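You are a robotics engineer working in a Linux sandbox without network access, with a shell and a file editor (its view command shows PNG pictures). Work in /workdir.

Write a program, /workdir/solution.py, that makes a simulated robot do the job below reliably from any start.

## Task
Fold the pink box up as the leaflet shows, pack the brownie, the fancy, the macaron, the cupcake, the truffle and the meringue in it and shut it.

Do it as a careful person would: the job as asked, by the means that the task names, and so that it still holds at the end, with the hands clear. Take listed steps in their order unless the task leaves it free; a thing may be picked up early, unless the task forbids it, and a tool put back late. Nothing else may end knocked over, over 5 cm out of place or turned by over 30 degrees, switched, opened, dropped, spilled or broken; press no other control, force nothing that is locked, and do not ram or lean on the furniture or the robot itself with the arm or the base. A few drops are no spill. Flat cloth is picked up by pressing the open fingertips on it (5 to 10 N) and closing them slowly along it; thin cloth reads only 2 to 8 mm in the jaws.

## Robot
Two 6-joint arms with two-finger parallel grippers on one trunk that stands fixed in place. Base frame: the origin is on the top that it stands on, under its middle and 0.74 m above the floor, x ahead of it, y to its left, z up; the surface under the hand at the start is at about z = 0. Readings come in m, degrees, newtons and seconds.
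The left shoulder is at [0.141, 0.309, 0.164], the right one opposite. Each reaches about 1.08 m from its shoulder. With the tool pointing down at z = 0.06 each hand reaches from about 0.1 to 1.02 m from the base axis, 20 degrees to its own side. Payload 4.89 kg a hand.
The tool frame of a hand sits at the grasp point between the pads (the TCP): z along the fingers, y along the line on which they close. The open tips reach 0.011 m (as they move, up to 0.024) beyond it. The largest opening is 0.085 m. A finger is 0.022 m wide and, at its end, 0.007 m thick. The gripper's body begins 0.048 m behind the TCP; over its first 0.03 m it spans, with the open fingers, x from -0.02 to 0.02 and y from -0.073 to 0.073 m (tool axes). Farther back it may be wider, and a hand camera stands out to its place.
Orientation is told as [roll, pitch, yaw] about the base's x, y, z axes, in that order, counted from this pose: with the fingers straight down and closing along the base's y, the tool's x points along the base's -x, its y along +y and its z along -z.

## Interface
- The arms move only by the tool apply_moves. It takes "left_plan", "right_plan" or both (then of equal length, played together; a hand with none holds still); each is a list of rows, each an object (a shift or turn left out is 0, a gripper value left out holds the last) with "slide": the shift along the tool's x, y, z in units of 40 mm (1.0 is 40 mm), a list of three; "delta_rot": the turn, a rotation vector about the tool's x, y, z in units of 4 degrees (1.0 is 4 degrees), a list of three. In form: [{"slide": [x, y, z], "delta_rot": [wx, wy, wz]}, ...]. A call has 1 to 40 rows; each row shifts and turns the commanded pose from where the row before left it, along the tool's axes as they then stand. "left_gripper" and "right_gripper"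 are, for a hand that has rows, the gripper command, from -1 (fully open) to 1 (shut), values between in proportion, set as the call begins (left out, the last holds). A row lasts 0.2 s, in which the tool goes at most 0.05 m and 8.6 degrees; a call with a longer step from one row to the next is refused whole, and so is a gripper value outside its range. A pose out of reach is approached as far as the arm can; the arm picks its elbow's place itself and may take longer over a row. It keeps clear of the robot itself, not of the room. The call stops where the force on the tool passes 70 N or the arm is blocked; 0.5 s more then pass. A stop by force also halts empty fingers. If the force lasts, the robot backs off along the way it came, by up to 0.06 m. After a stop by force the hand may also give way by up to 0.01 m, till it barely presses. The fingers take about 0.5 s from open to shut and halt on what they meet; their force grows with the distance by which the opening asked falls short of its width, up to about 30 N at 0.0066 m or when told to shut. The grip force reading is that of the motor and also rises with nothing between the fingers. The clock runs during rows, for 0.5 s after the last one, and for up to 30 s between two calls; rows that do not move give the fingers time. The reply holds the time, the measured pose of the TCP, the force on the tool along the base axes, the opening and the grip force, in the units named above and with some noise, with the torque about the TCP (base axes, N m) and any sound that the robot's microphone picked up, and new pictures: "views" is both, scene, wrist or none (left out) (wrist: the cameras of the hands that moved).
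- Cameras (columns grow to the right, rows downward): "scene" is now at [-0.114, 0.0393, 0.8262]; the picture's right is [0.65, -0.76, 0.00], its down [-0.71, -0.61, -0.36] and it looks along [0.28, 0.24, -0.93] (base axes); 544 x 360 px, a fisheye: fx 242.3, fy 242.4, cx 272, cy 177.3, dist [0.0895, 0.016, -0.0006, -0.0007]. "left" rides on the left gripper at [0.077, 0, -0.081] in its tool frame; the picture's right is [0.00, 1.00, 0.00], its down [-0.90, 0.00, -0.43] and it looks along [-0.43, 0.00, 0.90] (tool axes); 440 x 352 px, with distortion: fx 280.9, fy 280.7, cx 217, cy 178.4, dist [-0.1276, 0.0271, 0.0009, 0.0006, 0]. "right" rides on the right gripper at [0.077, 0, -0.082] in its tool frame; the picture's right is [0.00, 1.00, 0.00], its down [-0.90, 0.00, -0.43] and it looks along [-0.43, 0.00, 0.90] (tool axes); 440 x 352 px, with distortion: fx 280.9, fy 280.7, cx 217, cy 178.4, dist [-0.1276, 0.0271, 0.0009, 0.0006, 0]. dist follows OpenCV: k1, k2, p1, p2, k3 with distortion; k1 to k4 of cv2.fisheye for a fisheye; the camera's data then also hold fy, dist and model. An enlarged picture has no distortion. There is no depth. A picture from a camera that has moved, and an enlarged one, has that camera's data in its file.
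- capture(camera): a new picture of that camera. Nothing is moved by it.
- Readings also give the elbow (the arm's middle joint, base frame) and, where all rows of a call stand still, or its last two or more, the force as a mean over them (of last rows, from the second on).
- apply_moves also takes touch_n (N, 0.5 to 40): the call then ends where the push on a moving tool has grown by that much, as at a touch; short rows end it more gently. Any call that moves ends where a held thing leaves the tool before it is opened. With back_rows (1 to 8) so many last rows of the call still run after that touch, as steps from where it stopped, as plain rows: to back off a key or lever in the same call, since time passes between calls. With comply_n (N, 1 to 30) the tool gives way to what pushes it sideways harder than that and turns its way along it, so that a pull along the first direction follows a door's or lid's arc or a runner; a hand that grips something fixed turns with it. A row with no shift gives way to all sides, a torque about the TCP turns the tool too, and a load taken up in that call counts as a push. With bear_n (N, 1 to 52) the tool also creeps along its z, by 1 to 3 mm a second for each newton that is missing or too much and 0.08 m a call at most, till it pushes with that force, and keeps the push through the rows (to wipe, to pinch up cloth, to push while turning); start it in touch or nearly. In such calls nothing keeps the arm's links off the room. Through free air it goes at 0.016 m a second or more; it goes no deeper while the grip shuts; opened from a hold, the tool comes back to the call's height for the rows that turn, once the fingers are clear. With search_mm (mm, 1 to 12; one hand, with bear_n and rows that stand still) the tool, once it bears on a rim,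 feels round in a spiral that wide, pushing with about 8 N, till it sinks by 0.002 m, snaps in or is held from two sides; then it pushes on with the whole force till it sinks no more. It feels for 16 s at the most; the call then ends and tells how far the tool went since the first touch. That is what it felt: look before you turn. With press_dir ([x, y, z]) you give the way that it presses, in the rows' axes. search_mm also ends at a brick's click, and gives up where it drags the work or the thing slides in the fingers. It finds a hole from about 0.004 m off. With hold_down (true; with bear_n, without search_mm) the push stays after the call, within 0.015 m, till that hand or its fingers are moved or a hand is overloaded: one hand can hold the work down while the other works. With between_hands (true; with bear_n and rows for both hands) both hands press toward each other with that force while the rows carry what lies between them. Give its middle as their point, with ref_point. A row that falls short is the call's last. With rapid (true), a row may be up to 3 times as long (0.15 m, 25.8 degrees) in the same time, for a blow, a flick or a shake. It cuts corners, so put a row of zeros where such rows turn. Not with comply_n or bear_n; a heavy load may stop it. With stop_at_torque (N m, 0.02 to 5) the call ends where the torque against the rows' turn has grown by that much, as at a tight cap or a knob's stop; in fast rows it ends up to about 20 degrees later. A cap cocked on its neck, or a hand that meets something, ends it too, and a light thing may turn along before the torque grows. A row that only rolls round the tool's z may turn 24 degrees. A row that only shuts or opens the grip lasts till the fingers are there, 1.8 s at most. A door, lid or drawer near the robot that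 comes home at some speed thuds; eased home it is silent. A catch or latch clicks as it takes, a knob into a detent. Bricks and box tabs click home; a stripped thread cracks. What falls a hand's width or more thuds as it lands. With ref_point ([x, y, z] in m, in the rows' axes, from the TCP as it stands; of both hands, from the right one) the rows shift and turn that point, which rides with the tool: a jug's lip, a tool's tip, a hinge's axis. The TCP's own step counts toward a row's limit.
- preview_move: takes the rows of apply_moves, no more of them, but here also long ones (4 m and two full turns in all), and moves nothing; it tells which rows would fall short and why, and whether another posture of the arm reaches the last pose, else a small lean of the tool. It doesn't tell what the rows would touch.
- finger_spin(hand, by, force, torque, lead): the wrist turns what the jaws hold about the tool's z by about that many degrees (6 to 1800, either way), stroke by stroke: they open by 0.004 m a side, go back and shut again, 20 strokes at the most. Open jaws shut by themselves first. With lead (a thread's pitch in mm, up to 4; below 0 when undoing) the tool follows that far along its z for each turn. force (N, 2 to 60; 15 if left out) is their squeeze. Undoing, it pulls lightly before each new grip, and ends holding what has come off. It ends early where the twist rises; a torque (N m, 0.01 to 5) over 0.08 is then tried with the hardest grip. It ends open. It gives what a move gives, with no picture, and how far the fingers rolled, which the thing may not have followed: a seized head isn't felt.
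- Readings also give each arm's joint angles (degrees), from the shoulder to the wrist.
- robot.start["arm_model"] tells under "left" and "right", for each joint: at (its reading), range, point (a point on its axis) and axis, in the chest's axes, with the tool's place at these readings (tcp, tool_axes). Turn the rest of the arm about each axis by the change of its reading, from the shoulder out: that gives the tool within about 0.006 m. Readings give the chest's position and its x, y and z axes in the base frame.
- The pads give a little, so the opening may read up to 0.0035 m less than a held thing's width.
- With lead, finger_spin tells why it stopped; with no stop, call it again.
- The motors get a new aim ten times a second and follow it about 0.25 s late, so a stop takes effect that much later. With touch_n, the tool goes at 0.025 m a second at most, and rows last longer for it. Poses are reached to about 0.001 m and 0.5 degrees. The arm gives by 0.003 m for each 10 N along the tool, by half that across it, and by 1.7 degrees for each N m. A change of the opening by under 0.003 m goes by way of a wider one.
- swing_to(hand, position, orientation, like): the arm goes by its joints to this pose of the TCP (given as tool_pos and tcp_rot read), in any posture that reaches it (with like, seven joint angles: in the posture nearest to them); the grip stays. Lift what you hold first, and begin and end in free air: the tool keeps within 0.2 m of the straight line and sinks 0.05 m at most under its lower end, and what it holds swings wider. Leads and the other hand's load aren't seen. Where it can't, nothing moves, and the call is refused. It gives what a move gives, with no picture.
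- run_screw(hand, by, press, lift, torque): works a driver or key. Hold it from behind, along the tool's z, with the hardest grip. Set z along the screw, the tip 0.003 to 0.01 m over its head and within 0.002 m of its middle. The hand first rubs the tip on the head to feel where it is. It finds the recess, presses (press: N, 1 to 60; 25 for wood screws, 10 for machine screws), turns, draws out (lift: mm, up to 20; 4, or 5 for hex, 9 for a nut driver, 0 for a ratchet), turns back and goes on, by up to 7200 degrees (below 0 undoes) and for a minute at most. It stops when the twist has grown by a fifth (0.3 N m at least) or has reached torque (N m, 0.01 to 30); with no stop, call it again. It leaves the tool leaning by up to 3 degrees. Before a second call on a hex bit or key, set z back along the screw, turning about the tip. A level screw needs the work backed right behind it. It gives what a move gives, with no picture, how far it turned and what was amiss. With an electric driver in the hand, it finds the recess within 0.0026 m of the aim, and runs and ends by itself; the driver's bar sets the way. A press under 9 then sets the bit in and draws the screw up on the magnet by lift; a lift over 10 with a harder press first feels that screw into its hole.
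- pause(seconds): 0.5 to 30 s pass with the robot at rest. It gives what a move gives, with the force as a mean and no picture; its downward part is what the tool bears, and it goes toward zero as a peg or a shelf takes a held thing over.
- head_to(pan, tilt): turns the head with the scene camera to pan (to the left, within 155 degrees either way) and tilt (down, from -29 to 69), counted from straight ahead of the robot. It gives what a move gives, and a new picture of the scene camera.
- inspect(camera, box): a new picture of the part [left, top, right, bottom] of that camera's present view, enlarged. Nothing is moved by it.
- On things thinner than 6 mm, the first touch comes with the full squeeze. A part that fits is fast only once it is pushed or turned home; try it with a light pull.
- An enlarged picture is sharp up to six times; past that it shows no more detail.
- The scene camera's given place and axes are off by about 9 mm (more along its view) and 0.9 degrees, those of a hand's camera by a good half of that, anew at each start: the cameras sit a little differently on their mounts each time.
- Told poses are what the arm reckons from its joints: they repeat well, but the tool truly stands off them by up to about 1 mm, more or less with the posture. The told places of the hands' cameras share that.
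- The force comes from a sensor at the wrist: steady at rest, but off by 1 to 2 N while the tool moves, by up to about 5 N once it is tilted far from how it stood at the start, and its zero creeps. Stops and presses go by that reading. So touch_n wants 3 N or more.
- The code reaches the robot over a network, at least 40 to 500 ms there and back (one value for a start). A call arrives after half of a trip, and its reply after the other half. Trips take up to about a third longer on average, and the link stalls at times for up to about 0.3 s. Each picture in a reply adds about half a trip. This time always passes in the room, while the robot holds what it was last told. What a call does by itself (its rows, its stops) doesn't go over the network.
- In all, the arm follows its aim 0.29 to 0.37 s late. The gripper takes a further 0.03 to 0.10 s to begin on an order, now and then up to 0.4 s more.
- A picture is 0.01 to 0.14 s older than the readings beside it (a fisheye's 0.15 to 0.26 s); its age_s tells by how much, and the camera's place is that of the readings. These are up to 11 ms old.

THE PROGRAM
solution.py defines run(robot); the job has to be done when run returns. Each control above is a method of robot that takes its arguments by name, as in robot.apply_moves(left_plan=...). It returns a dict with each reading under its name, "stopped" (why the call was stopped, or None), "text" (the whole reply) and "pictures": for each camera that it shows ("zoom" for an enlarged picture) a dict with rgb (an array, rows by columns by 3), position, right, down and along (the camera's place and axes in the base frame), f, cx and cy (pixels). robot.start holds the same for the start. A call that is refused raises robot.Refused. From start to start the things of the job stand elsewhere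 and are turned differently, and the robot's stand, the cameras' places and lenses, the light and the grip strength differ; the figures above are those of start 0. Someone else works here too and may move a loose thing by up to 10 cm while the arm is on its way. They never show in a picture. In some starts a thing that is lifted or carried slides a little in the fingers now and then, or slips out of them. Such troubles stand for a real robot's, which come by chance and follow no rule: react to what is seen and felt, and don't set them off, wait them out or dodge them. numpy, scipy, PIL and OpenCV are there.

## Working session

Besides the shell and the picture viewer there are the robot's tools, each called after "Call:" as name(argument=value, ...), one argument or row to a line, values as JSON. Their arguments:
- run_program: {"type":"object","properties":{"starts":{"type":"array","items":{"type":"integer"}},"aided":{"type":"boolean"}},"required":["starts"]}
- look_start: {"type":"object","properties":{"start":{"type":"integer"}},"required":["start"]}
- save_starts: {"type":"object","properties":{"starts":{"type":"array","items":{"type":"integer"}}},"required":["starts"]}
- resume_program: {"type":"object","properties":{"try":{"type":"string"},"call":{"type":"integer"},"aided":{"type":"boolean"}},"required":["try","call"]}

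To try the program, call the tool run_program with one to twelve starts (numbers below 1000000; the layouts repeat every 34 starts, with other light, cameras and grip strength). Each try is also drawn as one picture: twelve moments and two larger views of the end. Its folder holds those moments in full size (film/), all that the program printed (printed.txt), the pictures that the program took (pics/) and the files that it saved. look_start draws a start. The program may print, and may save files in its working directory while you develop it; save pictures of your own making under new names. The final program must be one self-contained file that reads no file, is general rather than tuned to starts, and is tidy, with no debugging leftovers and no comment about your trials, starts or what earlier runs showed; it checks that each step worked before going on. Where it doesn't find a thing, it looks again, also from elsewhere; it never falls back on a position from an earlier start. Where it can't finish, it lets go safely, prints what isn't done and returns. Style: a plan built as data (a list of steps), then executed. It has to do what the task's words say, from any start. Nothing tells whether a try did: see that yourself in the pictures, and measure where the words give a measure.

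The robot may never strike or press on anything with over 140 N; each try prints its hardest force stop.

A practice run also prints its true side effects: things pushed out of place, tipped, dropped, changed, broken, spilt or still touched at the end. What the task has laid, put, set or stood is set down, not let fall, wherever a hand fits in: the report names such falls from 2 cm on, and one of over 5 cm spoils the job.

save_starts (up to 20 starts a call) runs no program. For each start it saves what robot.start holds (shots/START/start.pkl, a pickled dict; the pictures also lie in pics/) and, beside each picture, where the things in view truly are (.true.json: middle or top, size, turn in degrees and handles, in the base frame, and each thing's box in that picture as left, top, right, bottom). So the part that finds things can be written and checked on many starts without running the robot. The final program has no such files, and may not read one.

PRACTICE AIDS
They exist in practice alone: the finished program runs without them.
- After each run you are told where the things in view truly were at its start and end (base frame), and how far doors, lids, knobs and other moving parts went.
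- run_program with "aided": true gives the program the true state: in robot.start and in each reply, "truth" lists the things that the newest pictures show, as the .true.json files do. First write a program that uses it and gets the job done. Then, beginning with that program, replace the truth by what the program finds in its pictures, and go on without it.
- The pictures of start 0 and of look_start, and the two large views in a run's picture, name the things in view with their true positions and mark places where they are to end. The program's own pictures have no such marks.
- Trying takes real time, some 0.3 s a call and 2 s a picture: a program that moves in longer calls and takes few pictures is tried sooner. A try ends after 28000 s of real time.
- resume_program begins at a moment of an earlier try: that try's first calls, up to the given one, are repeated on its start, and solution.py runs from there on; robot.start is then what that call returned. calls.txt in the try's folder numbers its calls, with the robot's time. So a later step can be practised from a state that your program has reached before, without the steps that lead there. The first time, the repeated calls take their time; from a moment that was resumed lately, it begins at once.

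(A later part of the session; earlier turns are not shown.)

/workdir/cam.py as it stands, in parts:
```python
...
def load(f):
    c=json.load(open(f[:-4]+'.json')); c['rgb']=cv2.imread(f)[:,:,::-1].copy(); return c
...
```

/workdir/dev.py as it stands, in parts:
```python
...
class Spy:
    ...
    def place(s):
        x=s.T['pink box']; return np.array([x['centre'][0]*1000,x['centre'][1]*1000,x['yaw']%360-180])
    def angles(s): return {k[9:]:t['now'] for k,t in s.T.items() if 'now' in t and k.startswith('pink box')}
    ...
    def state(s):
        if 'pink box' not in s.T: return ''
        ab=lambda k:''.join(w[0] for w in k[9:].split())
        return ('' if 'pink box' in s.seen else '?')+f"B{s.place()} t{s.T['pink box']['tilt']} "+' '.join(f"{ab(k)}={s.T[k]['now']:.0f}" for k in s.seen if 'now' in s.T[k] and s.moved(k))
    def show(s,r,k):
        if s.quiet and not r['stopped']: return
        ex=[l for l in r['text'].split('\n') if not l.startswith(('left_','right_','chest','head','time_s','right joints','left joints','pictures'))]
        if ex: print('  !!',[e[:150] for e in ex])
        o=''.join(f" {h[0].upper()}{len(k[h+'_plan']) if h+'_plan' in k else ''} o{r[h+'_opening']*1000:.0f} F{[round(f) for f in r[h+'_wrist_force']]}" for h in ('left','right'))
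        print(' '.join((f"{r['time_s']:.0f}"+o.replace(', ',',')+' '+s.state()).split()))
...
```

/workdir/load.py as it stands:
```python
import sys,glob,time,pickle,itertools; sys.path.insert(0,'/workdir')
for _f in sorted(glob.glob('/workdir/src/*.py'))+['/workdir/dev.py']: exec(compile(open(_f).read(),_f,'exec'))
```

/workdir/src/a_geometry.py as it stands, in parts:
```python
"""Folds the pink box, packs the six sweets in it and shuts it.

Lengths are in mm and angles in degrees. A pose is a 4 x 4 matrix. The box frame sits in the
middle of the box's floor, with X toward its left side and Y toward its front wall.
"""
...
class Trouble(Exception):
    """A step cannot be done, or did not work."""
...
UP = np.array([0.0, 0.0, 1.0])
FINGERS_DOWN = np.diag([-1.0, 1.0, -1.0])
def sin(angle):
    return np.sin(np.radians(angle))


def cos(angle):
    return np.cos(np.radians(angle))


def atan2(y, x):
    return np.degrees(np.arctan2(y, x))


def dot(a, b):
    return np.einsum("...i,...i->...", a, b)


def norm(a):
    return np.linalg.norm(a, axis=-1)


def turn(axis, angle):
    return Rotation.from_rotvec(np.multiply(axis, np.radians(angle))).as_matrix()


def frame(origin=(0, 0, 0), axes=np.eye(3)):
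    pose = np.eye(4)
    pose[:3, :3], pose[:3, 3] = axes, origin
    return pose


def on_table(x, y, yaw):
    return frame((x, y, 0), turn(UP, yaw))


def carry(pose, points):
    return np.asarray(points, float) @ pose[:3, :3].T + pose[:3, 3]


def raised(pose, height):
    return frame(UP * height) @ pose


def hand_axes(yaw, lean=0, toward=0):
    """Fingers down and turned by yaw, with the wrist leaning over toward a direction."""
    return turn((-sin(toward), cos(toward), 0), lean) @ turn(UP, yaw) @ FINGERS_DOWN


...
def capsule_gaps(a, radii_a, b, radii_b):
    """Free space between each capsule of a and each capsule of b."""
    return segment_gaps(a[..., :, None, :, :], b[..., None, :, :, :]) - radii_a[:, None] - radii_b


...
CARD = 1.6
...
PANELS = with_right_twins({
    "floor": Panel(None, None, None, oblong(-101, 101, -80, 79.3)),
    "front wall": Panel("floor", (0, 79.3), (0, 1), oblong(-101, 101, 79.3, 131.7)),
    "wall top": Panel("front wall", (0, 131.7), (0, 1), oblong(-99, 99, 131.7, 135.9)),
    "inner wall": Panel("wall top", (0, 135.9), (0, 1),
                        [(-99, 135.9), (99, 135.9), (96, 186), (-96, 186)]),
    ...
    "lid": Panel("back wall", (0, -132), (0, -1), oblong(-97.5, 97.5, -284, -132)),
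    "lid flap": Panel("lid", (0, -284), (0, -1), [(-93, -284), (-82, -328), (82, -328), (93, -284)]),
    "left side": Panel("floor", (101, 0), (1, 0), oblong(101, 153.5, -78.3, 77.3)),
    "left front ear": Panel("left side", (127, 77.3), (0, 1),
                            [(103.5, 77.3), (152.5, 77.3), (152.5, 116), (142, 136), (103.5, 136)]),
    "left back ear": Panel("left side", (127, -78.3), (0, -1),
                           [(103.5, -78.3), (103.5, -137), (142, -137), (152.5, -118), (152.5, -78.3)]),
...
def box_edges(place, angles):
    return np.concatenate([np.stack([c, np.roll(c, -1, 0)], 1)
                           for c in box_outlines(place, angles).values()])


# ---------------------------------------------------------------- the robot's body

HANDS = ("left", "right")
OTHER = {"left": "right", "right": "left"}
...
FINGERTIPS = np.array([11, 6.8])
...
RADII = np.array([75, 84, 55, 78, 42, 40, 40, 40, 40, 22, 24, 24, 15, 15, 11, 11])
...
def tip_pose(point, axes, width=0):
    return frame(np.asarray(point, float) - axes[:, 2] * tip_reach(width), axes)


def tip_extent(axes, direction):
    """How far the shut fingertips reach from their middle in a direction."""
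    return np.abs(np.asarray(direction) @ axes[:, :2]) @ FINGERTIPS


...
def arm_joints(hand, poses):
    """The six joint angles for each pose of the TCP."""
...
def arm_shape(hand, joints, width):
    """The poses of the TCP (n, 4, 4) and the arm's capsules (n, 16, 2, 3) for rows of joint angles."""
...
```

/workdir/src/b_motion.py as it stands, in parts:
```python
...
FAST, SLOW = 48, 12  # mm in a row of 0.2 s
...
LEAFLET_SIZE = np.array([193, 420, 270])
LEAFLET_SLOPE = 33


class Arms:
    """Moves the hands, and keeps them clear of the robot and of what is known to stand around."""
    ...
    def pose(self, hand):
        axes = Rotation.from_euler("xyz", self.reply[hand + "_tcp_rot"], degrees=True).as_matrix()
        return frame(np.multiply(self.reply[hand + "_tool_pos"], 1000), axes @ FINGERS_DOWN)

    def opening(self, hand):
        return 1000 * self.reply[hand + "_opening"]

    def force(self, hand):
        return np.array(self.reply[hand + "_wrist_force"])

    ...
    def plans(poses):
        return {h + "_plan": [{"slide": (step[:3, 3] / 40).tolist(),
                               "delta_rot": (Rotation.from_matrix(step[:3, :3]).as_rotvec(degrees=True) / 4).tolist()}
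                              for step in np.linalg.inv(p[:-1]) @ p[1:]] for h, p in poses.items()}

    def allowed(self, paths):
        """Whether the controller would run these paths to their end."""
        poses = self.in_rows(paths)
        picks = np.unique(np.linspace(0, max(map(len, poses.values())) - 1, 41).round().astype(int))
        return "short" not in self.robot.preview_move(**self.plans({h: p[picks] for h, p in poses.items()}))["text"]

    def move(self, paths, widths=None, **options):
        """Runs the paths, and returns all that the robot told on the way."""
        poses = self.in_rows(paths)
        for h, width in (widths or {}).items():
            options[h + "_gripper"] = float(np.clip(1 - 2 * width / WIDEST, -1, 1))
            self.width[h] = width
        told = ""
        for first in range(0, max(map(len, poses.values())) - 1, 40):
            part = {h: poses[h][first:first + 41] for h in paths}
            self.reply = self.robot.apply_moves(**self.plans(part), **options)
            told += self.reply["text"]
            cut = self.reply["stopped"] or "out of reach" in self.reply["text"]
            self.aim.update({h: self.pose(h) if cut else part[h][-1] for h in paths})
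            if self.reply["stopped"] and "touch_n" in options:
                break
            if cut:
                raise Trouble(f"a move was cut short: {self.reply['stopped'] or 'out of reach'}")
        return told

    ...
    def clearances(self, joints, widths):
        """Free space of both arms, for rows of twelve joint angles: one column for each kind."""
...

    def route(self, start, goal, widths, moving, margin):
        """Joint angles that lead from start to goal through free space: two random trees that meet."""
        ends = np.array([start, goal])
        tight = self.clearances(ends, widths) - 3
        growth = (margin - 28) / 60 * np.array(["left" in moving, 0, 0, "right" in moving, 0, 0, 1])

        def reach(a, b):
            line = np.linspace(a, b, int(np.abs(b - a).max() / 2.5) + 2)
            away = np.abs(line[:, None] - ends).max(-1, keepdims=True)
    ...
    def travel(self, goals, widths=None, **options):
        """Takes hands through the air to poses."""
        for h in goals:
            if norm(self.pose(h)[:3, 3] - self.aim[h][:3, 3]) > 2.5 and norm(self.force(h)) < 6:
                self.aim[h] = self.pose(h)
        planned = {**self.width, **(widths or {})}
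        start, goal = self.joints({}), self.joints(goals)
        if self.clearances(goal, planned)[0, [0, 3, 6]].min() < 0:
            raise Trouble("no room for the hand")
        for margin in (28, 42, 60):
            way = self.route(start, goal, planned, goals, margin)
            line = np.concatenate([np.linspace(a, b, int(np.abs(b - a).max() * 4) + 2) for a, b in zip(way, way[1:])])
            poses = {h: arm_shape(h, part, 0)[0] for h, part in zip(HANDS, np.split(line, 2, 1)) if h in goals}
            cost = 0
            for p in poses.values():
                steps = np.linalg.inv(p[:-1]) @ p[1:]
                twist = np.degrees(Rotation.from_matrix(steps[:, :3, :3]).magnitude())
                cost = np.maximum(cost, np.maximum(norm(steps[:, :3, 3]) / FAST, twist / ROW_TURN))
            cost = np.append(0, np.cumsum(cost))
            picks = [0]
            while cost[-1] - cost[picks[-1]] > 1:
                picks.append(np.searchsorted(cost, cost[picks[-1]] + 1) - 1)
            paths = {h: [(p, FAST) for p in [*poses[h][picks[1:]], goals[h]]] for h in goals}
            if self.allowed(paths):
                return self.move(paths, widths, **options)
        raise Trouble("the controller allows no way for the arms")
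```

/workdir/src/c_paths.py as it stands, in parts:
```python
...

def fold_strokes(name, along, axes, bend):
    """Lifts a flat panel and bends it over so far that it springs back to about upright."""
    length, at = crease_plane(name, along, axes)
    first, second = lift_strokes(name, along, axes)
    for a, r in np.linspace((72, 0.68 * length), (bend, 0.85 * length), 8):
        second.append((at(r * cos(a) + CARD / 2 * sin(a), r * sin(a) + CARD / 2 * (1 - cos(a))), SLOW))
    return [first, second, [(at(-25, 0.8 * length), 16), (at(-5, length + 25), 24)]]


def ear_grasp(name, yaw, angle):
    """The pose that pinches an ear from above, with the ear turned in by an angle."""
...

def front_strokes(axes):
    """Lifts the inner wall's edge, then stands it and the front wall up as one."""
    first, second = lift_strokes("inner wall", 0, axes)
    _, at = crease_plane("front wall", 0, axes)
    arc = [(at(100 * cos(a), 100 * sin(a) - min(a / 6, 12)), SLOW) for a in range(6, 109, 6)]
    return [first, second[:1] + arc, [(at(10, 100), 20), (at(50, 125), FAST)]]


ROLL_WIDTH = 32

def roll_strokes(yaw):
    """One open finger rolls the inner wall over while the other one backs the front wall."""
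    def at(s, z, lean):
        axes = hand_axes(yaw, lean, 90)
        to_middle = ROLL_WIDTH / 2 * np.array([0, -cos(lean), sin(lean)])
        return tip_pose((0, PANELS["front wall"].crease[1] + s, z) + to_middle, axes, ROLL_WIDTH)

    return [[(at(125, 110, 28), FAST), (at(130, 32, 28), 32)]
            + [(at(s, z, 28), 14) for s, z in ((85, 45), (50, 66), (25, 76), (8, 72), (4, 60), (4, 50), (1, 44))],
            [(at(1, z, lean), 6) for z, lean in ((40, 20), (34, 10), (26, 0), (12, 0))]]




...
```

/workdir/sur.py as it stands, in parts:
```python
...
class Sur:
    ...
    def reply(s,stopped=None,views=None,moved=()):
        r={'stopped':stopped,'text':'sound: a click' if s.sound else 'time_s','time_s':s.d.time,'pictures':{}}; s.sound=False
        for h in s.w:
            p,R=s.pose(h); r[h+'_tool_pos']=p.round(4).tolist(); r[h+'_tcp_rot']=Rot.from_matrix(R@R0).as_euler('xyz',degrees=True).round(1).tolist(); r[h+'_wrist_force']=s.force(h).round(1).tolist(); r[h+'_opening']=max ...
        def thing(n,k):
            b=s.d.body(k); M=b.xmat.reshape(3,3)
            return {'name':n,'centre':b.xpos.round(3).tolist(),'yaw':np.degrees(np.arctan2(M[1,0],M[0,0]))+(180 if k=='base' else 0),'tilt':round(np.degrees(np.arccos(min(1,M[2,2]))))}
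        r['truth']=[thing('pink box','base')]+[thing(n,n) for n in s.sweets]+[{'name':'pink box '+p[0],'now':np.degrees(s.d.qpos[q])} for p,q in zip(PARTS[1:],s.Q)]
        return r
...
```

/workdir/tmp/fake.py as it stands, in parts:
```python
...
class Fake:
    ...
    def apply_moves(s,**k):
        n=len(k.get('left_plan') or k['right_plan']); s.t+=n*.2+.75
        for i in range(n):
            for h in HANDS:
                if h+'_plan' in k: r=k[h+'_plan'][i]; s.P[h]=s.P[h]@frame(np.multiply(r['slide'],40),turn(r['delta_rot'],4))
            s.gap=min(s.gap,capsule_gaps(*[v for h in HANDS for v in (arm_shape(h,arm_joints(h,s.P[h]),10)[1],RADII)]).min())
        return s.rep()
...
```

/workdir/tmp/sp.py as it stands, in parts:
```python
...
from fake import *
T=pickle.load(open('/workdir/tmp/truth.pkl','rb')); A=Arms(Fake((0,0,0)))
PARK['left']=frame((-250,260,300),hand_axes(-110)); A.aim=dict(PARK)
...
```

View /workdir/tmp/m.png

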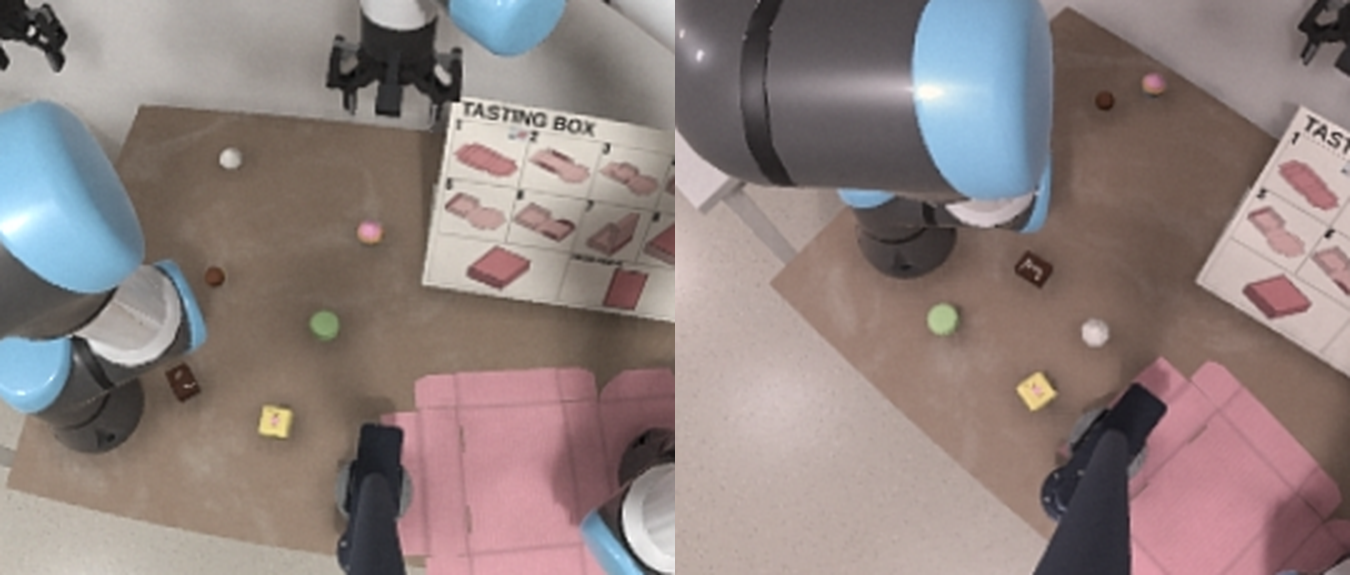

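```bash
cd /workdir && python3 - <<'E'
s=open('src/c_paths.py').read()
a=s.index('def roll_strokes')
s=s[:a]+'''def roll_strokes(crest):
    """One open finger rolls the inner wall over while the other one backs the front wall."""
    def at(s, z, lean):
        to_middle = ROLL_WIDTH / 2 * np.array([0, -cos(lean), sin(lean)])
        return tip_pose((0, PANELS["front wall"].crease[1] + s, z) + to_middle, hand_axes(0, lean, 90), ROLL_WIDTH)

    over = [(at(s, min(z, crest), 28), 14) for s, z in ((85, 45), (50, 66), (25, 76), (8, 72), (4, 60))]
    down = [(at(s, min(z, crest), lean), 7) for s, z, lean in
            ((4, 50, 28), (1, 44, 28), (1, 40, 20), (1, 34, 10), (1, 26, 0), (1, 12, 0))]
    return [[(at(125, 110, 28), FAST), (at(130, 32, 28), 32)] + over, down]


def wall_grasp(along, z, yaw=0, lean=0):
    """Shut fingertips at the rolled front wall."""
    return tip_pose((along, 77, z), hand_axes(yaw, lean, 90))


def hook_pose(name, along, s, z, lean):
    """The shut fingertips' leading corner s beyond a crease and z up, the wrist leaning outward."""
    panel = PANELS[name]
    out = np.array([*panel.outward, 0.0])
    toward = atan2(out[1], out[0])
    corner = np.array([*panel.crease, 0]) + np.abs(np.cross(UP, out)) * along + out * s + UP * z
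    return tip_pose(corner + FINGERTIPS[0] * (out * cos(lean) - UP * sin(lean)), hand_axes(toward, lean, toward))


def hook_strokes(name, along, bend):
    """Goes under a panel that stands out over the table's edge and bends it over."""
    def at(s, z, lean=16):
        return hook_pose(name, along, s, z, lean)

    over = [(at(34 * cos(a) + CARD / 2 * sin(a), 34 * sin(a) + CARD / 2 * (1 - cos(a)),
                np.interp(a, (40, 130), (16, 0))), SLOW) for a in np.linspace(0, bend, 12)]
    return [[(at(54, 75), FAST), (at(54, 12), 32), (at(54, -24), 6)], [(at(37, -24), 6)] + over,
            [(at(-25, 36, 0), 16), (at(-5, 75, 0), 24)]]


def lid_strokes():
    """Swings the lid up from below, then over and down, a little short while the flap goes in."""
    def at(s, z, lean=22):
        return hook_pose("back wall", 0, s, z, lean)

    def on_lid(angle, short=0):
        return at(128 * cos(angle) + short, 53.6 + 128 * sin(angle), np.interp(angle, (110, 150), (22, 0)))

    up = [(at(218, 75), FAST), (at(218, -25), 25), (at(193, -25), 9)]
    up += [(at(r * cos(a), r * sin(a)), 28) for a, r in np.linspace((0, 190), (90, 181), 10)] + [(on_lid(104), 20)]
    over = [(on_lid(a), 20) for a in range(110, 151, 10)]
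    down = [(on_lid(a, short), 9) for a, short in ((158, 5), (163, 6), (168, 5), (174, 2), (179, 0), (181, 0))]
    return [up, over, down]


'''
s=s.replace('''def front_strokes(axes):
    """Lifts the inner wall's edge, then stands it and the front wall up as one."""
''','''def front_strokes():
    """Lifts the inner wall's edge, then stands it and the front wall up as one."""
    axes = hand_axes(270)
''').replace('''def fold_strokes(name, along, axes, bend):
    """Lifts a flat panel and bends it over so far that it springs back to about upright."""
''','''def fold_strokes(name, along, bend):
    """Lifts a flat panel and bends it over so far that it springs back to about upright."""
    axes = hand_axes(0)
''')
open('src/c_paths.py','w').write(s)

s=open('src/a_geometry.py').read()
s=s.replace('''# ---------------------------------------------------------------- the robot's body
''','''Sweet = namedtuple("Sweet", "length width height cornered")
SWEETS = {
    "brownie": Sweet(46, 34, 22, True),
    "fancy": Sweet(40, 40, 24, True),
    "macaron": Sweet(41, 41, 23, False),
    "cupcake": Sweet(40, 40, 37, False),
    "truffle": Sweet(31, 31, 27, False),
    "meringue": Sweet(40, 40, 31, False),
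}

# ---------------------------------------------------------------- the robot's body
''')
open('src/a_geometry.py','w').write(s)
s=open('src/b_motion.py').read()
s=s.replace('''LEAFLET_SLOPE = 33
''','''LEAFLET_SLOPE = 33
PARKED = {"left": frame((380, 330, 330), hand_axes(-45)), "right": frame((-250, -260, 300), hand_axes(110))}
ASIDE = {**PARKED, "left": frame((230, 760, 380), hand_axes(20))}
''').replace('''    def route(''','''    def room_alone(self, hand, poses, width, parked=PARKED):
        """Free space of one arm at each of these poses, with the other one out of the way."""
        gaps, capsules = self.room(hand, arm_joints(hand, poses), width)
        other = arm_shape(OTHER[hand], arm_joints(OTHER[hand], parked[OTHER[hand]]), 0)[1]
        return np.minimum(gaps, capsule_gaps(capsules, RADII, other, RADII).min((1, 2)) + 10)

    def route(''').replace("[0, [0, 3, 6]].min() < 0:","[0, [0, 3, 6]].min() < -10:")
open('src/b_motion.py','w').write(s)
E
cat > src/e_job.py <<'E'
# ---------------------------------------------------------------- the skills

HOLD_TURNS = [(yaw, lean, toward) for lean in (0, 15, 30, 45) for toward in (range(0, 360, 30) if lean else [0])
              for yaw in (range(0, 360, 45) if lean < 40 else (toward, toward + 180))]
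CREEP_TIME = 4.5  # a crease that is kept bent this long springs back less
SOFT_GRIP = 2.2  # N
GRASP_HEIGHT = 7
Grip = namedtuple("Grip", "hand yaw lean width")


def rest(pose, rows):
    return [(pose, SLOW)] * rows


def spread_out(strokes, count=6):
    """A few poses of the strokes that lie far apart."""
    poses = np.array([pose for stroke in strokes for pose, _ in stroke])
    wrists = poses[:, :3] @ (60, 0, -150, 1)
    picks = [0]
    while len(picks) < count:
        picks.append(norm(wrists[:, None] - wrists[picks]).min(1).argmax())
    return poses[picks]


class Job:
    """The skills that the plan's steps name. Each raises Trouble unless it sees that it has worked."""

    def __init__(self, robot):
        self.robot = robot
        self.arms = Arms(robot)
        self.eyes = Eyes(robot, self.arms)
        self.attempt = 0
        self.held = None

    # -- moving about the box

    def box(self):
        return on_table(*self.eyes.place)

    def placed(self, stroke):
        return [(self.box() @ pose, pace) for pose, pace in stroke]

    def stroke(self, hand, stroke, width=None):
        return self.arms.move({hand: self.placed(stroke)}, None if width is None else {hand: width})

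    def hover(self, goals, widths):
        """Takes hands to poses over the box and parks any other; the box must still be there."""
        expected = self.eyes.place
        self.arms.travel({**PARKED, **{h: self.box() @ pose for h, pose in goals.items()}}, widths)
        self.eyes.see_box()
        if norm((self.eyes.place - expected) * (1, 1, 3)) > 20:
            raise Trouble("the box has been moved")

    def check_angle(self, name, least):
        self.eyes.see_box(name)
        if self.eyes.angles[name] < least:
            raise Trouble(f"the {name} stands at {self.eyes.angles[name]:.0f} degrees")

    def bring(self, station):
        """Moves the box to where the arms have room for the next fold."""
        flat = self.eyes.angles.get("left side", 0) < 70
        for _ in range(5):
            if norm((self.eyes.place - station) * (1, 1, 3)) < (14 if flat else 8):
                return
            (self.slide if flat else self.tow)(np.array(station, float))
        raise Trouble("the box does not follow the hand")

    def best_drag(self, grips, station):
        """The hand, pose and opening, out of these, with most room on the way to the station."""
        line = np.array([on_table(*p) for p in np.linspace(self.eyes.place, station, 8)])

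        def merit(choice):
            hand, pose, width = choice
            poses = np.concatenate([line @ pose, raised(line[[-1, 0]] @ pose, 65)])
            joints = arm_joints(hand, poses)
            wraps = np.abs(np.diff(joints[:8], axis=0)).max() > 90
            far = np.abs(joints[0] - arm_joints(hand, self.arms.aim[hand])).max()
            return min(self.arms.room_alone(hand, poses, width).min(), 40) - width / 8 - far / 50 - 99 * wraps

        return max(((hand, *grip) for hand in HANDS for grip in grips), key=merit)

    def drag_line(self, pose, station):
        return [(on_table(*p) @ pose, 15) for p in np.linspace(self.eyes.place, station, 5)]

    def slide(self, station):
        """Drags the flat blank by pressing two fingertips on it."""
        spots = [((128, y), yaw, 26) for y in (106, -107) for yaw in range(0, 360, 45)]
        spots += [((127, 0), yaw, 80) for yaw in (0, 180)]
        if self.eyes.angles.get("left side", 0) > 5:
            spots = [((0, 105), yaw, 80) for yaw in (90, 270)]
        grips = [(tip_pose((*spot, CARD - 3.8), hand_axes(yaw), width), width) for spot, yaw, width in spots]
        hand, pose, width = self.best_drag(grips, station)
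        self.hover({hand: raised(pose, 70)}, {hand: width})
        self.stroke(hand, [(raised(pose, 12), 30), (pose, 6)])
        line = self.drag_line(pose, station)
        self.arms.move({hand: line + [line[-1], (raised(line[-1][0], 70), 25)]})
        self.eyes.place = station
        self.eyes.see_box(reach=45)

    def tow(self, station):
        """Drags the box by a wall that stands."""
        if "inner wall" in self.eyes.fixed:
            grips = [(wall_grasp(0, 30, yaw), 40) for yaw in (0, 180)]
        else:
            grips = [(tip_pose((101, 0, 30), hand_axes(yaw)), 46) for yaw in (90, 270)]
        hand, pose, width = self.best_drag(grips, station)
        self.hover({hand: raised(pose, 55)}, {hand: width})
        self.tow_by(hand, pose, station)
        self.stroke(hand, rest(pose, 2) + [(raised(pose, 55), 28)], width)

    def tow_by(self, hand, pose, station):
        self.stroke(hand, [(raised(pose, 35), 25), (pose, 20)])
        self.arms.move({hand: rest(self.arms.aim[hand], 3) + self.drag_line(pose, station)}, {hand: 0})
        if self.arms.opening(hand) < 0.7:
            raise Trouble("the wall is not between the fingers")
        self.eyes.place = np.array(station, float)

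    def hold_choices(self, worker, strokes, spots, shapes):
        """Poses in which the other hand can press on the spots, with the room and the cost of each."""
        arms, helper = self.arms, OTHER[worker]
        turns = [hand_axes(*t) for t in HOLD_TURNS]
        holds = np.array([tip_pose((*spot, CARD + tip_extent(axes, UP)), axes) for spot in spots for axes in turns])
        edges = np.concatenate([box_edges(self.eyes.place, {**self.eyes.angles, **s}) for s in shapes])
        edges = edges[edges[..., 2].max(1) > 10]
        joints = arm_joints(helper, self.box() @ holds)
        room, body = arms.room(helper, joints, 0)
        room = np.minimum(room, 2.5 * capsule_gaps(body[:, 8:], RADII[8:], edges, 0).min((1, 2)))
        holds, joints, body, room = (a[room > 0] for a in (holds, joints, body, room))
        if not len(holds):
            raise Trouble("no room to hold the box")

        def gap_to_worker(body, poses):
            working = arm_shape(worker, arm_joints(worker, self.box() @ poses), 0)[1]
            return capsule_gaps(body[:, None, :14], RADII[:14], working[:, :14], RADII[:14]).min((1, 2, 3))

        room = np.minimum(room, gap_to_worker(body, spread_out(strokes)))
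        for height in (30, 65):
            gaps, body = arms.room(helper, arm_joints(helper, raised(self.box() @ holds, height)), 0)
            ends = np.array([strokes[0][0][0], strokes[-1][-1][0]])
            room = np.minimum.reduce([room, gaps, gap_to_worker(body, ends)])
        far = np.abs(joints - arm_joints(helper, arms.aim[helper])).max(1)
        return holds, room, 9 * (1 + holds[:, 2, 2]) + far / 50

    def hold_for(self, worker, strokes, spots, shapes):
        """Takes the worker to the start of its strokes and presses the box down with the other hand."""
        helper = OTHER[worker]
        holds, room, cost = self.hold_choices(worker, strokes, spots, shapes)
        for enough in (30, 40, 50, 60):
            best = (np.minimum(room, enough + 10 * self.attempt) - cost).argmax()
            hold = holds[best]
            cost = cost + 99 * (norm(holds[:, :3, 2] - hold[:3, 2]) < 0.01)
            self.hover({worker: strokes[0][0][0], helper: raised(hold, 65)}, {worker: 0, helper: 0})
            down = [(raised(hold, 8), 30), (raised(hold, -9), 9)]
            work = strokes[0][:1] * 2 + sum(strokes, [])
            if self.arms.allowed({helper: self.placed(down), worker: self.placed(work)}):
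                self.stroke(helper, down)
                if self.arms.force(helper)[2] < 8:
                    raise Trouble("the hand does not bear on the box")
                return
        raise Trouble("no room for both hands")

    def lift_off(self, hand, height=74):
        self.arms.move({hand: [(raised(self.arms.aim[hand], height), 38)]})

    # -- folding

    def survey(self):
        self.arms.travel(ASIDE, {"left": 0, "right": 0})
        self.eyes.survey(self.attempt)

    def calibrate(self, station):
        """Looks at the flat blank from all round, to learn how the cameras really sit."""
        self.bring(station)
        views = []
        for hand in HANDS:
            for yaw, height in ((0, 170), (90, 75), (180, 170), (270, 75))[::1 if hand == "right" else -1]:
                poses = self.box() @ np.array([tip_pose((x, y, height), hand_axes(yaw))
                                               for x, y in ((90, 110), (70, 80), (110, 80), (60, 40))])
                room = self.arms.room_alone(hand, poses, 0)
                if room.max() > 20:
                    self.arms.travel({**PARKED, hand: poses[np.minimum(room, 35).argmax()]}, {hand: 0})
                    views.append(self.eyes.view(hand))
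        self.arms.travel(PARKED)
        self.eyes.calibrate(views)

    def fold_panel(self, name, station, hand, style, along, bend, spots, least):
        self.bring(station)
        strokes = style(name, along, min(bend + 3 * self.attempt, 172))
        self.hold_for(hand, strokes, spots, [{name: 45}, {name: 90}])
        self.eyes.unsure.add(name)
        self.stroke(hand, strokes[0])
        self.stroke(hand, strokes[1])
        self.robot.pause(seconds=CREEP_TIME - 0.5)
        self.stroke(hand, strokes[2])
        self.lift_off(OTHER[hand])
        self.check_angle(name, least)

    def fold_ear(self, name, station, hand, yaw, bend):
        """Pinches an ear from above and twists it in."""
        self.bring(station)
        start, bend = max(self.eyes.angles[name], -15), bend + 3 * self.attempt
        self.hover({hand: raised(ear_grasp(name, yaw, start), 40)}, {hand: 64 if start < 30 else 36})
        self.stroke(hand, [(ear_grasp(name, yaw, start), 20)])
        self.eyes.unsure.add(name)
        twist = [(ear_grasp(name, yaw, a), 20) for a in np.arange(bend, start, -8.3)[::-1]]
        self.stroke(hand, rest(ear_grasp(name, yaw, start), 3) + twist, 0)
        self.robot.pause(seconds=CREEP_TIME)
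        self.stroke(hand, twist[:-10:-1])
        eased = twist[-9:][0][0]
        self.stroke(hand, rest(eased, 1) + [(raised(eased, 50), 25)], 22)
        self.eyes.angles[name] = 90
        self.eyes.see_box(reach=30)
        self.check_angle(name, 85)

    def fold_front(self, station, spots):
        """Raises the front wall, rolls the inner wall over the ears and presses its tabs home."""
        self.bring(station)
        lift, roll = front_strokes(), roll_strokes(46 if self.eyes.angles.get("wall top", 0) > 30 else 76)
        self.hold_for("left", lift + roll[:1], spots, [{"front wall": 90, "wall top": 22, "inner wall": 32}])
        self.eyes.unsure.add("front wall")
        self.stroke("left", lift[0])
        self.stroke("left", lift[1] + lift[2])
        self.eyes.angles.setdefault("inner wall", 13)
        self.check_angle("front wall", 30)
        self.stroke("left", roll[0], ROLL_WIDTH)
        self.lift_off("right", 25)
        self.arms.edges = box_edges(self.eyes.place, {**self.eyes.angles, "front wall": 90, "inner wall": 50})
        self.arms.travel({"right": PARKED["right"]})
        self.eyes.angles.update({"wall top": 50, "inner wall": 40})
        self.stroke("left", roll[1])
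        told = ""
        for lean, along in ((6, 0), (9, 50), (12, -50)):
            low = wall_grasp(along, 11)
            told += self.stroke("left", [(low, 5)] * 8 + [(wall_grasp(along, 11, lean=lean), 5)] * 7 + rest(low, 3), 0)
            if self.arms.opening("left") > 10:
                continue
            told += self.stroke("left", rest(low, 2) + [(wall_grasp(along, 66), 28)], 16)
            told += self.stroke("left", rest(wall_grasp(along, 60), 2) + [(wall_grasp(along, 49), 6)] * 3
                                + [(wall_grasp(along, 80), 30)], 0)
            if told.count("click") >= 2:
                self.eyes.fix({name: 90 for name in ("front wall", "wall top", "inner wall", "left side", "right side",
                                                     "left front ear", "right front ear")})
                return self.eyes.see_box()
            self.stroke("left", rest(wall_grasp(along, 80), 2) + [(low, 20)], ROLL_WIDTH)
        raise Trouble("the tabs did not click home")

    def shut_lid(self, station):
        up, over, down = lid_strokes()
        grasp = wall_grasp(0, 30, 180)
        self.hover({"left": raised(grasp, 55)}, {"left": 40, "right": 0})
        self.tow_by("left", grasp, station)
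        self.arms.edges = box_edges(self.eyes.place, self.eyes.angles)
        self.arms.travel({"right": self.box() @ up[0][0]})
        self.stroke("right", up)
        self.stroke("left", rest(grasp, 2) + [(raised(grasp, 35), 20), (frame((-170, 20, 70)) @ grasp, FAST)], 24)
        self.stroke("right", over)
        for point in down:
            self.stroke("right", [point])
        self.lift_off("right")
        self.robot.pause(seconds=3)

    # -- the sweets

    def grasp_pose(self, grip, spot, yaw, floor=0):
        axes = hand_axes(yaw, grip.lean, yaw)
        middle = np.array([spot[0], spot[1], floor + GRASP_HEIGHT + 8])
        return tip_pose(middle + axes[:, 2] * (8 - tip_extent(axes, UP) / 2), axes, grip.width)

    def room_to_reach(self, hand, poses, width):
        both = self.arms.room_alone(hand, np.concatenate([poses, raised(poses, 70)]), width, ASIDE)
        return both.reshape(2, -1).min(0)

    def best_grip(self, name):
        sweet, (*spot, yaw) = SWEETS[name], self.eyes.sweets[name]
        others = np.array([[(*p[:2], 0), (*p[:2], 12)] for n, p in self.eyes.sweets.items() if n != name]).reshape(-1, 2, 3)
        grips, merits = [], []
        for hand in HANDS:
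            choices = [Grip(hand, yaw + a, lean, sweet.length if a % 180 else sweet.width)
                       for a in range(0, 360, 90 if sweet.cornered else 15) for lean in (0, 12, -12, 20, -20, 28, -28)]
            poses = np.array([self.grasp_pose(g, spot, g.yaw) for g in choices])
            fingers = arm_shape(hand, arm_joints(hand, poses), 60)[1][:, 12:]
            beside = capsule_gaps(fingers, RADII[12:], others, 30).min((1, 2), initial=99)
            room = np.minimum(self.room_to_reach(hand, poses, 60), 25 + 2 * beside)
            cost = [abs(g.lean) / 4 + (g.width - sweet.width) / 3 + 4 * (hand == "right") for g in choices]
            far = np.abs(arm_joints(hand, poses) - arm_joints(hand, self.arms.aim[hand])).max(1)
            grips += choices
            merits += list(np.minimum(room, 32 + 8 * self.attempt) - cost - far / 90)
        return grips[np.argmax(merits)]

    def pick(self, name):
        """Takes a sweet off the table, with a grip too light to dent it."""
        arms = self.arms
        if name not in self.eyes.sweets:
            self.search(name)
        expected, grip = self.eyes.sweets[name], self.best_grip(name)
        hand = grip.hand
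        arms.travel({**ASIDE, hand: raised(self.grasp_pose(grip, expected, grip.yaw), 70)}, {hand: grip.width + 20})
        found = self.eyes.see_sweet(name, hand)
        if norm(found[:2] - expected[:2]) > 20:
            raise Trouble(f"the {name} has been moved")
        pose = self.grasp_pose(grip, found, grip.yaw + (found[2] - expected[2] + 45) % 90 - 45)
        arms.move({hand: [(raised(pose, 40), 30), (pose, 14)]})
        for width in np.arange(grip.width + 1.2, grip.width - 9, -0.6):
            arms.move({hand: rest(pose, 1)}, {hand: width})
            if arms.reply[hand + "_grasp_force"] > SOFT_GRIP:
                break
        else:
            raise Trouble(f"the {name} is not between the fingers")
        self.held = grip, pose
        del self.eyes.sweets[name]
        arms.move({hand: [(raised(pose, 10), 10), (raised(pose, 55), 25)]})
        return grip

    def put(self, pose):
        """Sets the held sweet down and lets go of it."""
        arms, hand = self.arms, self.held[0].hand
        arms.move({hand: [(raised(pose, 50), 25), (raised(pose, 12), 20), (pose, 6)]})
        still_held = arms.reply[hand + "_grasp_force"] > SOFT_GRIP / 3
        self.held = None
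        arms.move({hand: rest(pose, 3) + [(raised(pose, 30), 15), (raised(pose, 75), 25)]}, {hand: arms.width[hand] + 5})
        if not still_held:
            raise Trouble("the sweet has slipped out")

    def set_aside(self, name, zone):
        """Moves a sweet out of the zone, to the nearest free spot."""
        here = self.eyes.sweets[name][:2]
        spots = np.array([(x, y) for x in range(120, 400, 20) for y in range(40, 240, 20)])
        others = np.array([p[:2] for n, p in self.eyes.sweets.items() if n != name]).reshape(-1, 2)
        free = np.minimum(norm(spots[:, None] - others).min(1, initial=999) - 60, norm(spots[:, None] - zone).min(1) - 50)
        grip = self.pick(name)
        poses = np.array([self.grasp_pose(grip, spot, grip.yaw, 0.5) for spot in spots])
        room = np.minimum(free, self.room_to_reach(grip.hand, poses, 60))
        pose = poses[(np.minimum(room, 40) - norm(spots - here) / 50).argmax()]
        self.arms.travel({grip.hand: raised(pose, 55)})
        self.put(pose)
        self.eyes.sweets[name] = np.array([*carry(pose, (0, 0, 12))[:2], 0])
        self.eyes.see_sweet(name, grip.hand)

    def make_room(self, stations):
        """Clears the ground that the box and the fingers round it will cover."""
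        stops = [self.eyes.place, *stations]
        zone = np.concatenate([np.linspace(*box_edges(place, {}).transpose(1, 0, 2), 6).reshape(-1, 3)[:, :2]
                               for a, b in zip(stops, stops[1:]) for place in np.linspace(a, b, 4)])
        for name in SWEETS:
            if name in self.eyes.sweets and norm(zone - self.eyes.sweets[name][:2]).min() < 58:
                self.set_aside(name, zone)

    def search(self, name):
        """Looks for a sweet from above the table, then from closer by with a hand's camera."""
        self.arms.travel(ASIDE)
        self.eyes.find_sweets("scene")
        for spot in ((330, 300), (330, 80), (150, 120), (170, -40)):
            if name not in self.eyes.sweets:
                self.arms.travel({"left": frame((*spot, 330), hand_axes(-60))})
                self.eyes.find_sweets("left")
        if name not in self.eyes.sweets:
            raise Trouble(f"the {name} is nowhere to be seen")

    def pack(self, name, station, column, row):
        self.bring(station)
        grip = self.pick(name)
        spot = (column * (70 - grip.width / 2), row)
        poses = np.array([self.grasp_pose(grip, spot, yaw + 90 * column, CARD + 0.5) for yaw in (0, 180)])
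        outward = dot(poses[:, :2, 2], np.sign(spot)) < -0.3
        far = np.abs(arm_joints(grip.hand, self.box() @ poses) - arm_joints(grip.hand, self.arms.aim[grip.hand])).max(1)
        room = self.room_to_reach(grip.hand, self.box() @ poses, grip.width)
        pose = poses[(np.minimum(room, 32) - 15 * outward - far / 90).argmax()]
        self.arms.travel({grip.hand: self.box() @ raised(pose, 75)})
        self.eyes.see_box()
        self.put(self.box() @ pose)
        self.eyes.see_packed(name, grip.hand, spot)

    # -- when something has gone wrong

    def let_go(self):
        """Sets down what is held, opens the fingers and lifts the hands clear."""
        arms = self.arms
        if self.held and arms.reply[self.held[0].hand + "_grasp_force"] > SOFT_GRIP / 3:
            grip, pose = self.held
            self.lift_off(grip.hand, max(100 - arms.aim[grip.hand][2, 3], 1))
            arms.travel({grip.hand: raised(pose, 55)})
            self.put(pose)
        self.held = None
        for hand in sorted(HANDS, key=lambda h: -arms.aim[h][2, 3]):
            if arms.aim[hand][2, 3] < 95:
                gap = arms.opening(hand)
                arms.move({hand: rest(arms.aim[hand], 1)}, {hand: gap + 12 if 0.7 < gap < 25 else gap + 4})
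                self.lift_off(hand, 105 - arms.aim[hand][2, 3])

    def recover(self):
        self.let_go()
        self.arms.travel(ASIDE)
        self.eyes.find_box()
        self.eyes.find_sweets("scene")

    def withdraw(self):
        self.arms.travel(PARKED)


E
cat > src/f_plan.py <<'E'
# ---------------------------------------------------------------- the plan

Step = namedtuple("Step", "goal skill settings")
ATTEMPTS = 4


def spots(xs, ys):
    return [(x, y) for x in xs for y in ys]


def build_plan():
    """Stations are places (x, y, yaw) of the box, between the robot's feet, where a fold has room."""
    first, second, third, fourth, fifth = (80, -195, 0), (97, -184, 7), (68, -197, 17), (106, -204, -30), (106, -197, -26)
    packing = (135, -190, -90)

    def panel(name, station, hand, style, along, bend, least, xs, ys):
        return Step(f"fold the {name}", Job.fold_panel, dict(
            name=name, station=station, hand=hand, style=style, along=along, bend=bend, least=least, spots=spots(xs, ys)))

    def ear(name, station, hand, yaw, bend):
        return Step(f"fold the {name}", Job.fold_ear, dict(name=name, station=station, hand=hand, yaw=yaw, bend=bend))

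    def sweet(name, column, row):
        return Step(f"pack the {name}", Job.pack, dict(name=name, station=packing, column=column, row=row))

    return [
        Step("find the things", Job.survey, {}),
        Step("make room for folding", Job.make_room, dict(stations=[first, second, third, fourth, fifth])),
        Step("lay the blank ready", Job.calibrate, dict(station=first)),
        panel("left side", first, "left", fold_strokes, 0, 168, 84, (-70, -50), (0,)),
        panel("right side", second, "right", fold_strokes, 20, 168, 84, (60, 40), (10,)),
        ear("left front ear", second, "left", 270, 160),
        ear("right front ear", third, "right", 90, 160),
        ear("left back ear", third, "left", 270, 164),
        ear("right back ear", fourth, "left", 270, 164),
        Step("raise and lock the front wall", Job.fold_front, dict(station=fifth, spots=spots((-20, 0, 20), (-50, -20)))),
        panel("left lid wing", (108, -197, -116), "right", hook_strokes, -26, 160, 85, (-20, 0, 20), (-160,)),
        panel("right lid wing", (106, -150, -62), "right", hook_strokes, -26, 161, 85, (20, 60), (-160, -190)),
        panel("lid flap", (146, -198, -98), "right", hook_strokes, 0, 171, 92, (0, 20, 40), (-165, -185)),
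        sweet("brownie", -1, -38),
        sweet("fancy", 1, -38),
        sweet("macaron", -1, 32),
        sweet("cupcake", 1, 32),
        sweet("truffle", 0, -45),
        sweet("meringue", 0, 22),
        Step("shut the lid", Job.shut_lid, dict(station=(106, -195, -90))),
        Step("take the hands away", Job.withdraw, {}),
    ]


def carry_out(job, step):
    """Tries a step, with a fresh look after each failure. Tells whether it has worked."""
    for job.attempt in range(ATTEMPTS):
        try:
            if job.attempt:
                job.recover()
            step.skill(job, **step.settings)
            return True
        except (Trouble, job.robot.Refused) as trouble:
            print(f"Could not {step.goal}: {trouble}.")
    return False


def run(robot):
    job, plan = Job(robot), build_plan()
    while plan and carry_out(job, plan[0]):
        plan.pop(0)
    if not plan:
        return print("The box is folded, packed and shut.")
    try:
        job.let_go()
    except (Trouble, robot.Refused) as trouble:
        print(f"Could not lift the hands clear: {trouble}.")
    print("Not done:", "; ".join(step.goal for step in plan))
E
cat > aid.py <<'E'

# ---- dev: truth-based eyes that record pictures
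import pickle,time
class TruthEyes:
    def __init__(s,robot,arms):
        s.r=robot; s.arms=arms; s.angles={}; s.sweets={}; s.unsure=set(); s.fixed=set(); s.packed=set(); s.n=0
    def shot(s,cam,box=None):
        r=s.r.inspect(camera='scene',box=box) if box else s.r.capture(camera=cam); p=dict(list(r['pictures'].values())[0])
        p['rgb']=cv2.imencode('.png',p['rgb'])[1]; p['cam']=cam; p['poses']={h:s.arms.pose(h) for h in HANDS}; p['widths']={h:s.arms.opening(h) for h in HANDS}; return p
    def record(s,tag,pics,**k):
        s.n+=1; pickle.dump(dict(tag=tag,pics=pics,truth=dict(s.r.T),place=s.r.place(),angles=s.r.angles(),guess=getattr(s,'place',None),**k),open(f'look{s.n:03d}.pkl','wb'))
    def zoom(s,lo,hi):
        c=s.cam; P=np.array([(x,y,0) for x in (lo[0],hi[0]) for y in (lo[1],hi[1])])/1000-c['position']; P=P@np.array([c['right'],c['down'],c['along']]).T
        uv=cv2.fisheye.projectPoints(P[None],np.zeros(3),np.zeros(3),np.array([[c['f'],0,c['cx']],[0,c['f'],c['cy']],[0,0,1.]]),np.array(c['dist'],float))[0][0]
        return s.shot('scene',[int(v) for v in np.clip([*uv.min(0),*uv.max(0)],0,[543,359]*2)])
    def sync(s):
        s.place=s.r.place(); s.angles.update(s.r.angles())
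        for side in ('left','right'):
            for e in (' front ear',' back ear'):
                if s.angles.get(side+' side',0)>70 and abs(s.angles.get(side+e,0))<1: s.angles[side+e]=-41
        s.arms.edges=box_edges(s.place,s.angles)
    def survey(s,attempt):
        s.cam=s.r.head_to(pan=0,tilt=68)['pictures']['scene']
        s.record('survey',[s.shot('scene'),s.zoom((-250,-560),(350,60)),s.zoom((-100,-130),(620,540)),s.zoom((200,-620),(760,200))]); s.sync(); s.arms.leaflet=leaflet_of(s.r.T['leaflet']); s.find_sweets(None)
    def true(s,n): t=s.r.T[n]; return np.array([t['centre'][0]*1000,t['centre'][1]*1000,t['yaw']])
    def find_sweets(s,cam):
        if cam: s.record('sweets',[s.zoom((-100,-130),(620,540)) if cam=='scene' else s.shot(cam)])
        s.sweets.update({n:s.true(n) for n in [*SWEETS,'plug'] if n in s.r.T and n not in s.packed})
    def view(s,h): return s.shot(h)
    def calibrate(s,views): s.record('calib',views+[s.zoom((-250,-500),(330,60))]); s.sync()
    def see_box(s,name=None,reach=0):
        s.record('box',[s.zoom((-250,-500),(330,60))]+[s.shot(h) for h in HANDS if s.arms.aim[h][2,3]<250],name=name); s.sync(); print(' see',name or '',s.r.state())
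    find_box=see_box
    def fix(s,a): s.angles.update(a); s.fixed|=set(a)
    def see_sweet(s,n,h): s.record('sweet',[s.shot(h)],name=n); s.sweets[n]=s.true(n); return s.sweets[n]
    def see_packed(s,n,h,spot):
        s.record('packed',[s.shot(h)],name=n); s.packed.add(n); print(' packed',n,spot,carry(np.linalg.inv(on_table(*s.r.place())),np.array(s.r.T[n]['centre'])*1000),s.r.T[n]['tilt'])
def leaflet_of(t):
    th=t['yaw']+90; return (t['centre'][0]*1000-96.5*cos(th),t['centre'][1]*1000-96.5*sin(th),th)
Eyes=TruthEyes
_run,_co=run,carry_out
def carry_out(job,step):
    print('#',step.goal,round(job.arms.reply['time_s'])); job.robot.quiet=not step.goal.startswith(LOUD); return _co(job,step)
def run(robot): _run(Spy(robot,True))
LOUD=('pack','shut','raise')
E
python3 - <<'E'
s=open('/workdir/dev.py').read()
s=s.replace("o{r[h+'_opening']*1000:.0f} F{[round(f) for f in r[h+'_wrist_force']]}\" for h in ('left','right'))","o{r[h+'_opening']*1000:.1f} g{r[h+'_grasp_force']:.1f} F{[round(f) for f in r[h+'_wrist_force']]}\" for h in ('left','right') if h+'_plan' in k)")
open('/workdir/dev.py','w').write(s)
E
cat > mk.sh <<'E'
#!/bin/bash
cat src/*.py "$@" > solution.py && python3 -m py_compile solution.py && echo built
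E
cat > tmp/dry.py <<'E'
"""kinematic dry run of the whole plan on the saved layouts"""
import sys,io,contextlib; sys.path.insert(0,'/workdir')
from load import *
exec(open('/workdir/aid.py').read()); T=pickle.load(open('/workdir/tmp/truth.pkl','rb'))
class Fake:
    class Refused(Exception): pass
    def __init__(s,n):
        st=pickle.load(open(f'/workdir/shots/{n}/start.pkl','rb')); s.start=st; s.T=T[n]; s.t=0; s.w={h:85 for h in HANDS}; s.low=np.full(4,999.); s.P=dict(Arms(s).aim)
    def rep(s):
        r={'text':'click click','stopped':None,'time_s':s.t}
        for h,p in s.P.items(): r.update({h+'_tool_pos':p[:3,3]/1000,h+'_tcp_rot':Rotation.from_matrix(p[:3,:3]@FINGERS_DOWN).as_euler('xyz',degrees=True),h+'_opening':max(s.w[h],2)/1000,h+'_wrist_force':[0,0,20],h+'_grasp_force':3})
        return r
    def apply_moves(s,**k):
        n=len(k.get('left_plan') or k['right_plan']); s.t+=n*.2+.85; J=[]
        for h in HANDS:
            if h+'_gripper' in k: s.w[h]=(1-k[h+'_gripper'])*42.5
        for i in range(n):
            for h in HANDS:
                if h+'_plan' in k:
                    r=k[h+'_plan'][i]; assert norm(np.array(r['slide']))<=1.25 and norm(np.array(r['delta_rot']))<=2.15
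                    s.P[h]=s.P[h]@frame(np.multiply(r['slide'],40),turn(r['delta_rot'],4))
            J.append(s.A.joints(s.P))
        c=s.A.clearances(np.array(J),s.w)[:,[0,3,6]].min(0)
        if n>1 and np.abs(np.diff(J,axis=0)).max()>90: c[:]=-99
        lf=carry(np.linalg.inv(on_table(*s.A.leaflet)),box_edges(s.E.place,s.E.angles).reshape(-1,3)) if s.A.leaflet else np.array([[-99,0,0]])
        s.low=np.minimum(s.low,[*c,np.maximum(-lf[:,0]+lf[:,2]*.65,np.abs(lf[:,1])-210).min()]); return s.rep()
    def pause(s,seconds): s.t+=seconds; return s.rep()
    def preview_move(s,**k): return {'text':''}
class Eyes(TruthEyes):
    def survey(s,a):
        x=s.r.T['pink box']; s.place=np.array([x['centre'][0]*1000,x['centre'][1]*1000,x['yaw']%360-180]); s.arms.leaflet=leaflet_of(s.r.T['leaflet']); s.find_sweets(); s.see_box()
    def find_sweets(s,c=None): TruthEyes.find_sweets(s,None); s.sweets.setdefault('truffle',np.array([148,302,0.]))
    def see_box(s,name=None,reach=0):
        if name:
            s.angles[name]={'front wall':44,'lid flap':97}.get(name,90)
            if name.endswith('side'): s.angles.update({name[:-4]+e:-41 for e in ('front ear','back ear')})
        s.arms.edges=box_edges(s.place,s.angles)
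    find_box=see_box
    def view(s,h): s.nv=getattr(s,'nv',0)+1
    def calibrate(s,v): pass
    def see_sweet(s,n,h): return s.sweets[n]
    def see_packed(s,n,*a): s.packed.add(n)
    def lid_is_shut(s): return True
for n in [int(a) for a in sys.argv[1:]]:
    if n not in T: continue
    R=Fake(n); job=Job(R); R.A=job.arms; R.E=job.eyes; o=[]; t0=time.time()
    for st in build_plan():
        R.low[:]=999; f=io.StringIO(); t1=R.t
        with contextlib.redirect_stdout(f): ok=_co(job,st)
        g=''.join(w[0] for w in st.goal.split()[2:]) if st.goal[:4]=='fold' else st.goal.split()[-1]
        if R.low[:3].min()<18 or R.low[3]<8 or f.getvalue(): o.append(f"{g}{R.low.round().astype(int).tolist()}".replace(' ','')+f.getvalue().partition(':')[2][:45].strip())
        if g=='folding' and R.t>t1: o.append('ASIDE')
        if not ok: o.append('FAILED'); break
    print(n,round(R.t),f'{time.time()-t0:.0f}s v{job.eyes.nv}',*o,flush=True)
E
export OMP_NUM_THREADS=1; python3 tmp/dry.py 3 0
```

```text
Traceback (most recent call last):
  File "/workdir/tmp/dry.py", line 46, in <module>
    R=Fake(n); job=Job(R); R.A=job.arms; R.E=job.eyes; o=[]; t0=time.time()
                   ~~~^^^
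  File "/workdir/src/e_job.py", line 31, in __init__
    self.eyes = Eyes(robot, self.arms)
                ^^^^
NameError: name 'Eyes' is not defined. Did you mean: 'bytes'?
```

```bash
cd /workdir && sed -i "s#^from load import \*#exec(open('/workdir/load.py').read())#" tmp/dry.py; export OMP_NUM_THREADS=1; python3 tmp/dry.py 3 0
```

```text
3 505 32s v8 wall[45,31,17,106] llw[-99,-99,-99,136] truffle[31,27,20,124]no free way for the arms.
0 415 81s v8 rbe[31,91,30,5] wall[45,31,17,5] brownie[35,-70,69,50] macaron[-99,-99,-99,72]no free way for the arms.
Could not pack the FAILED
```

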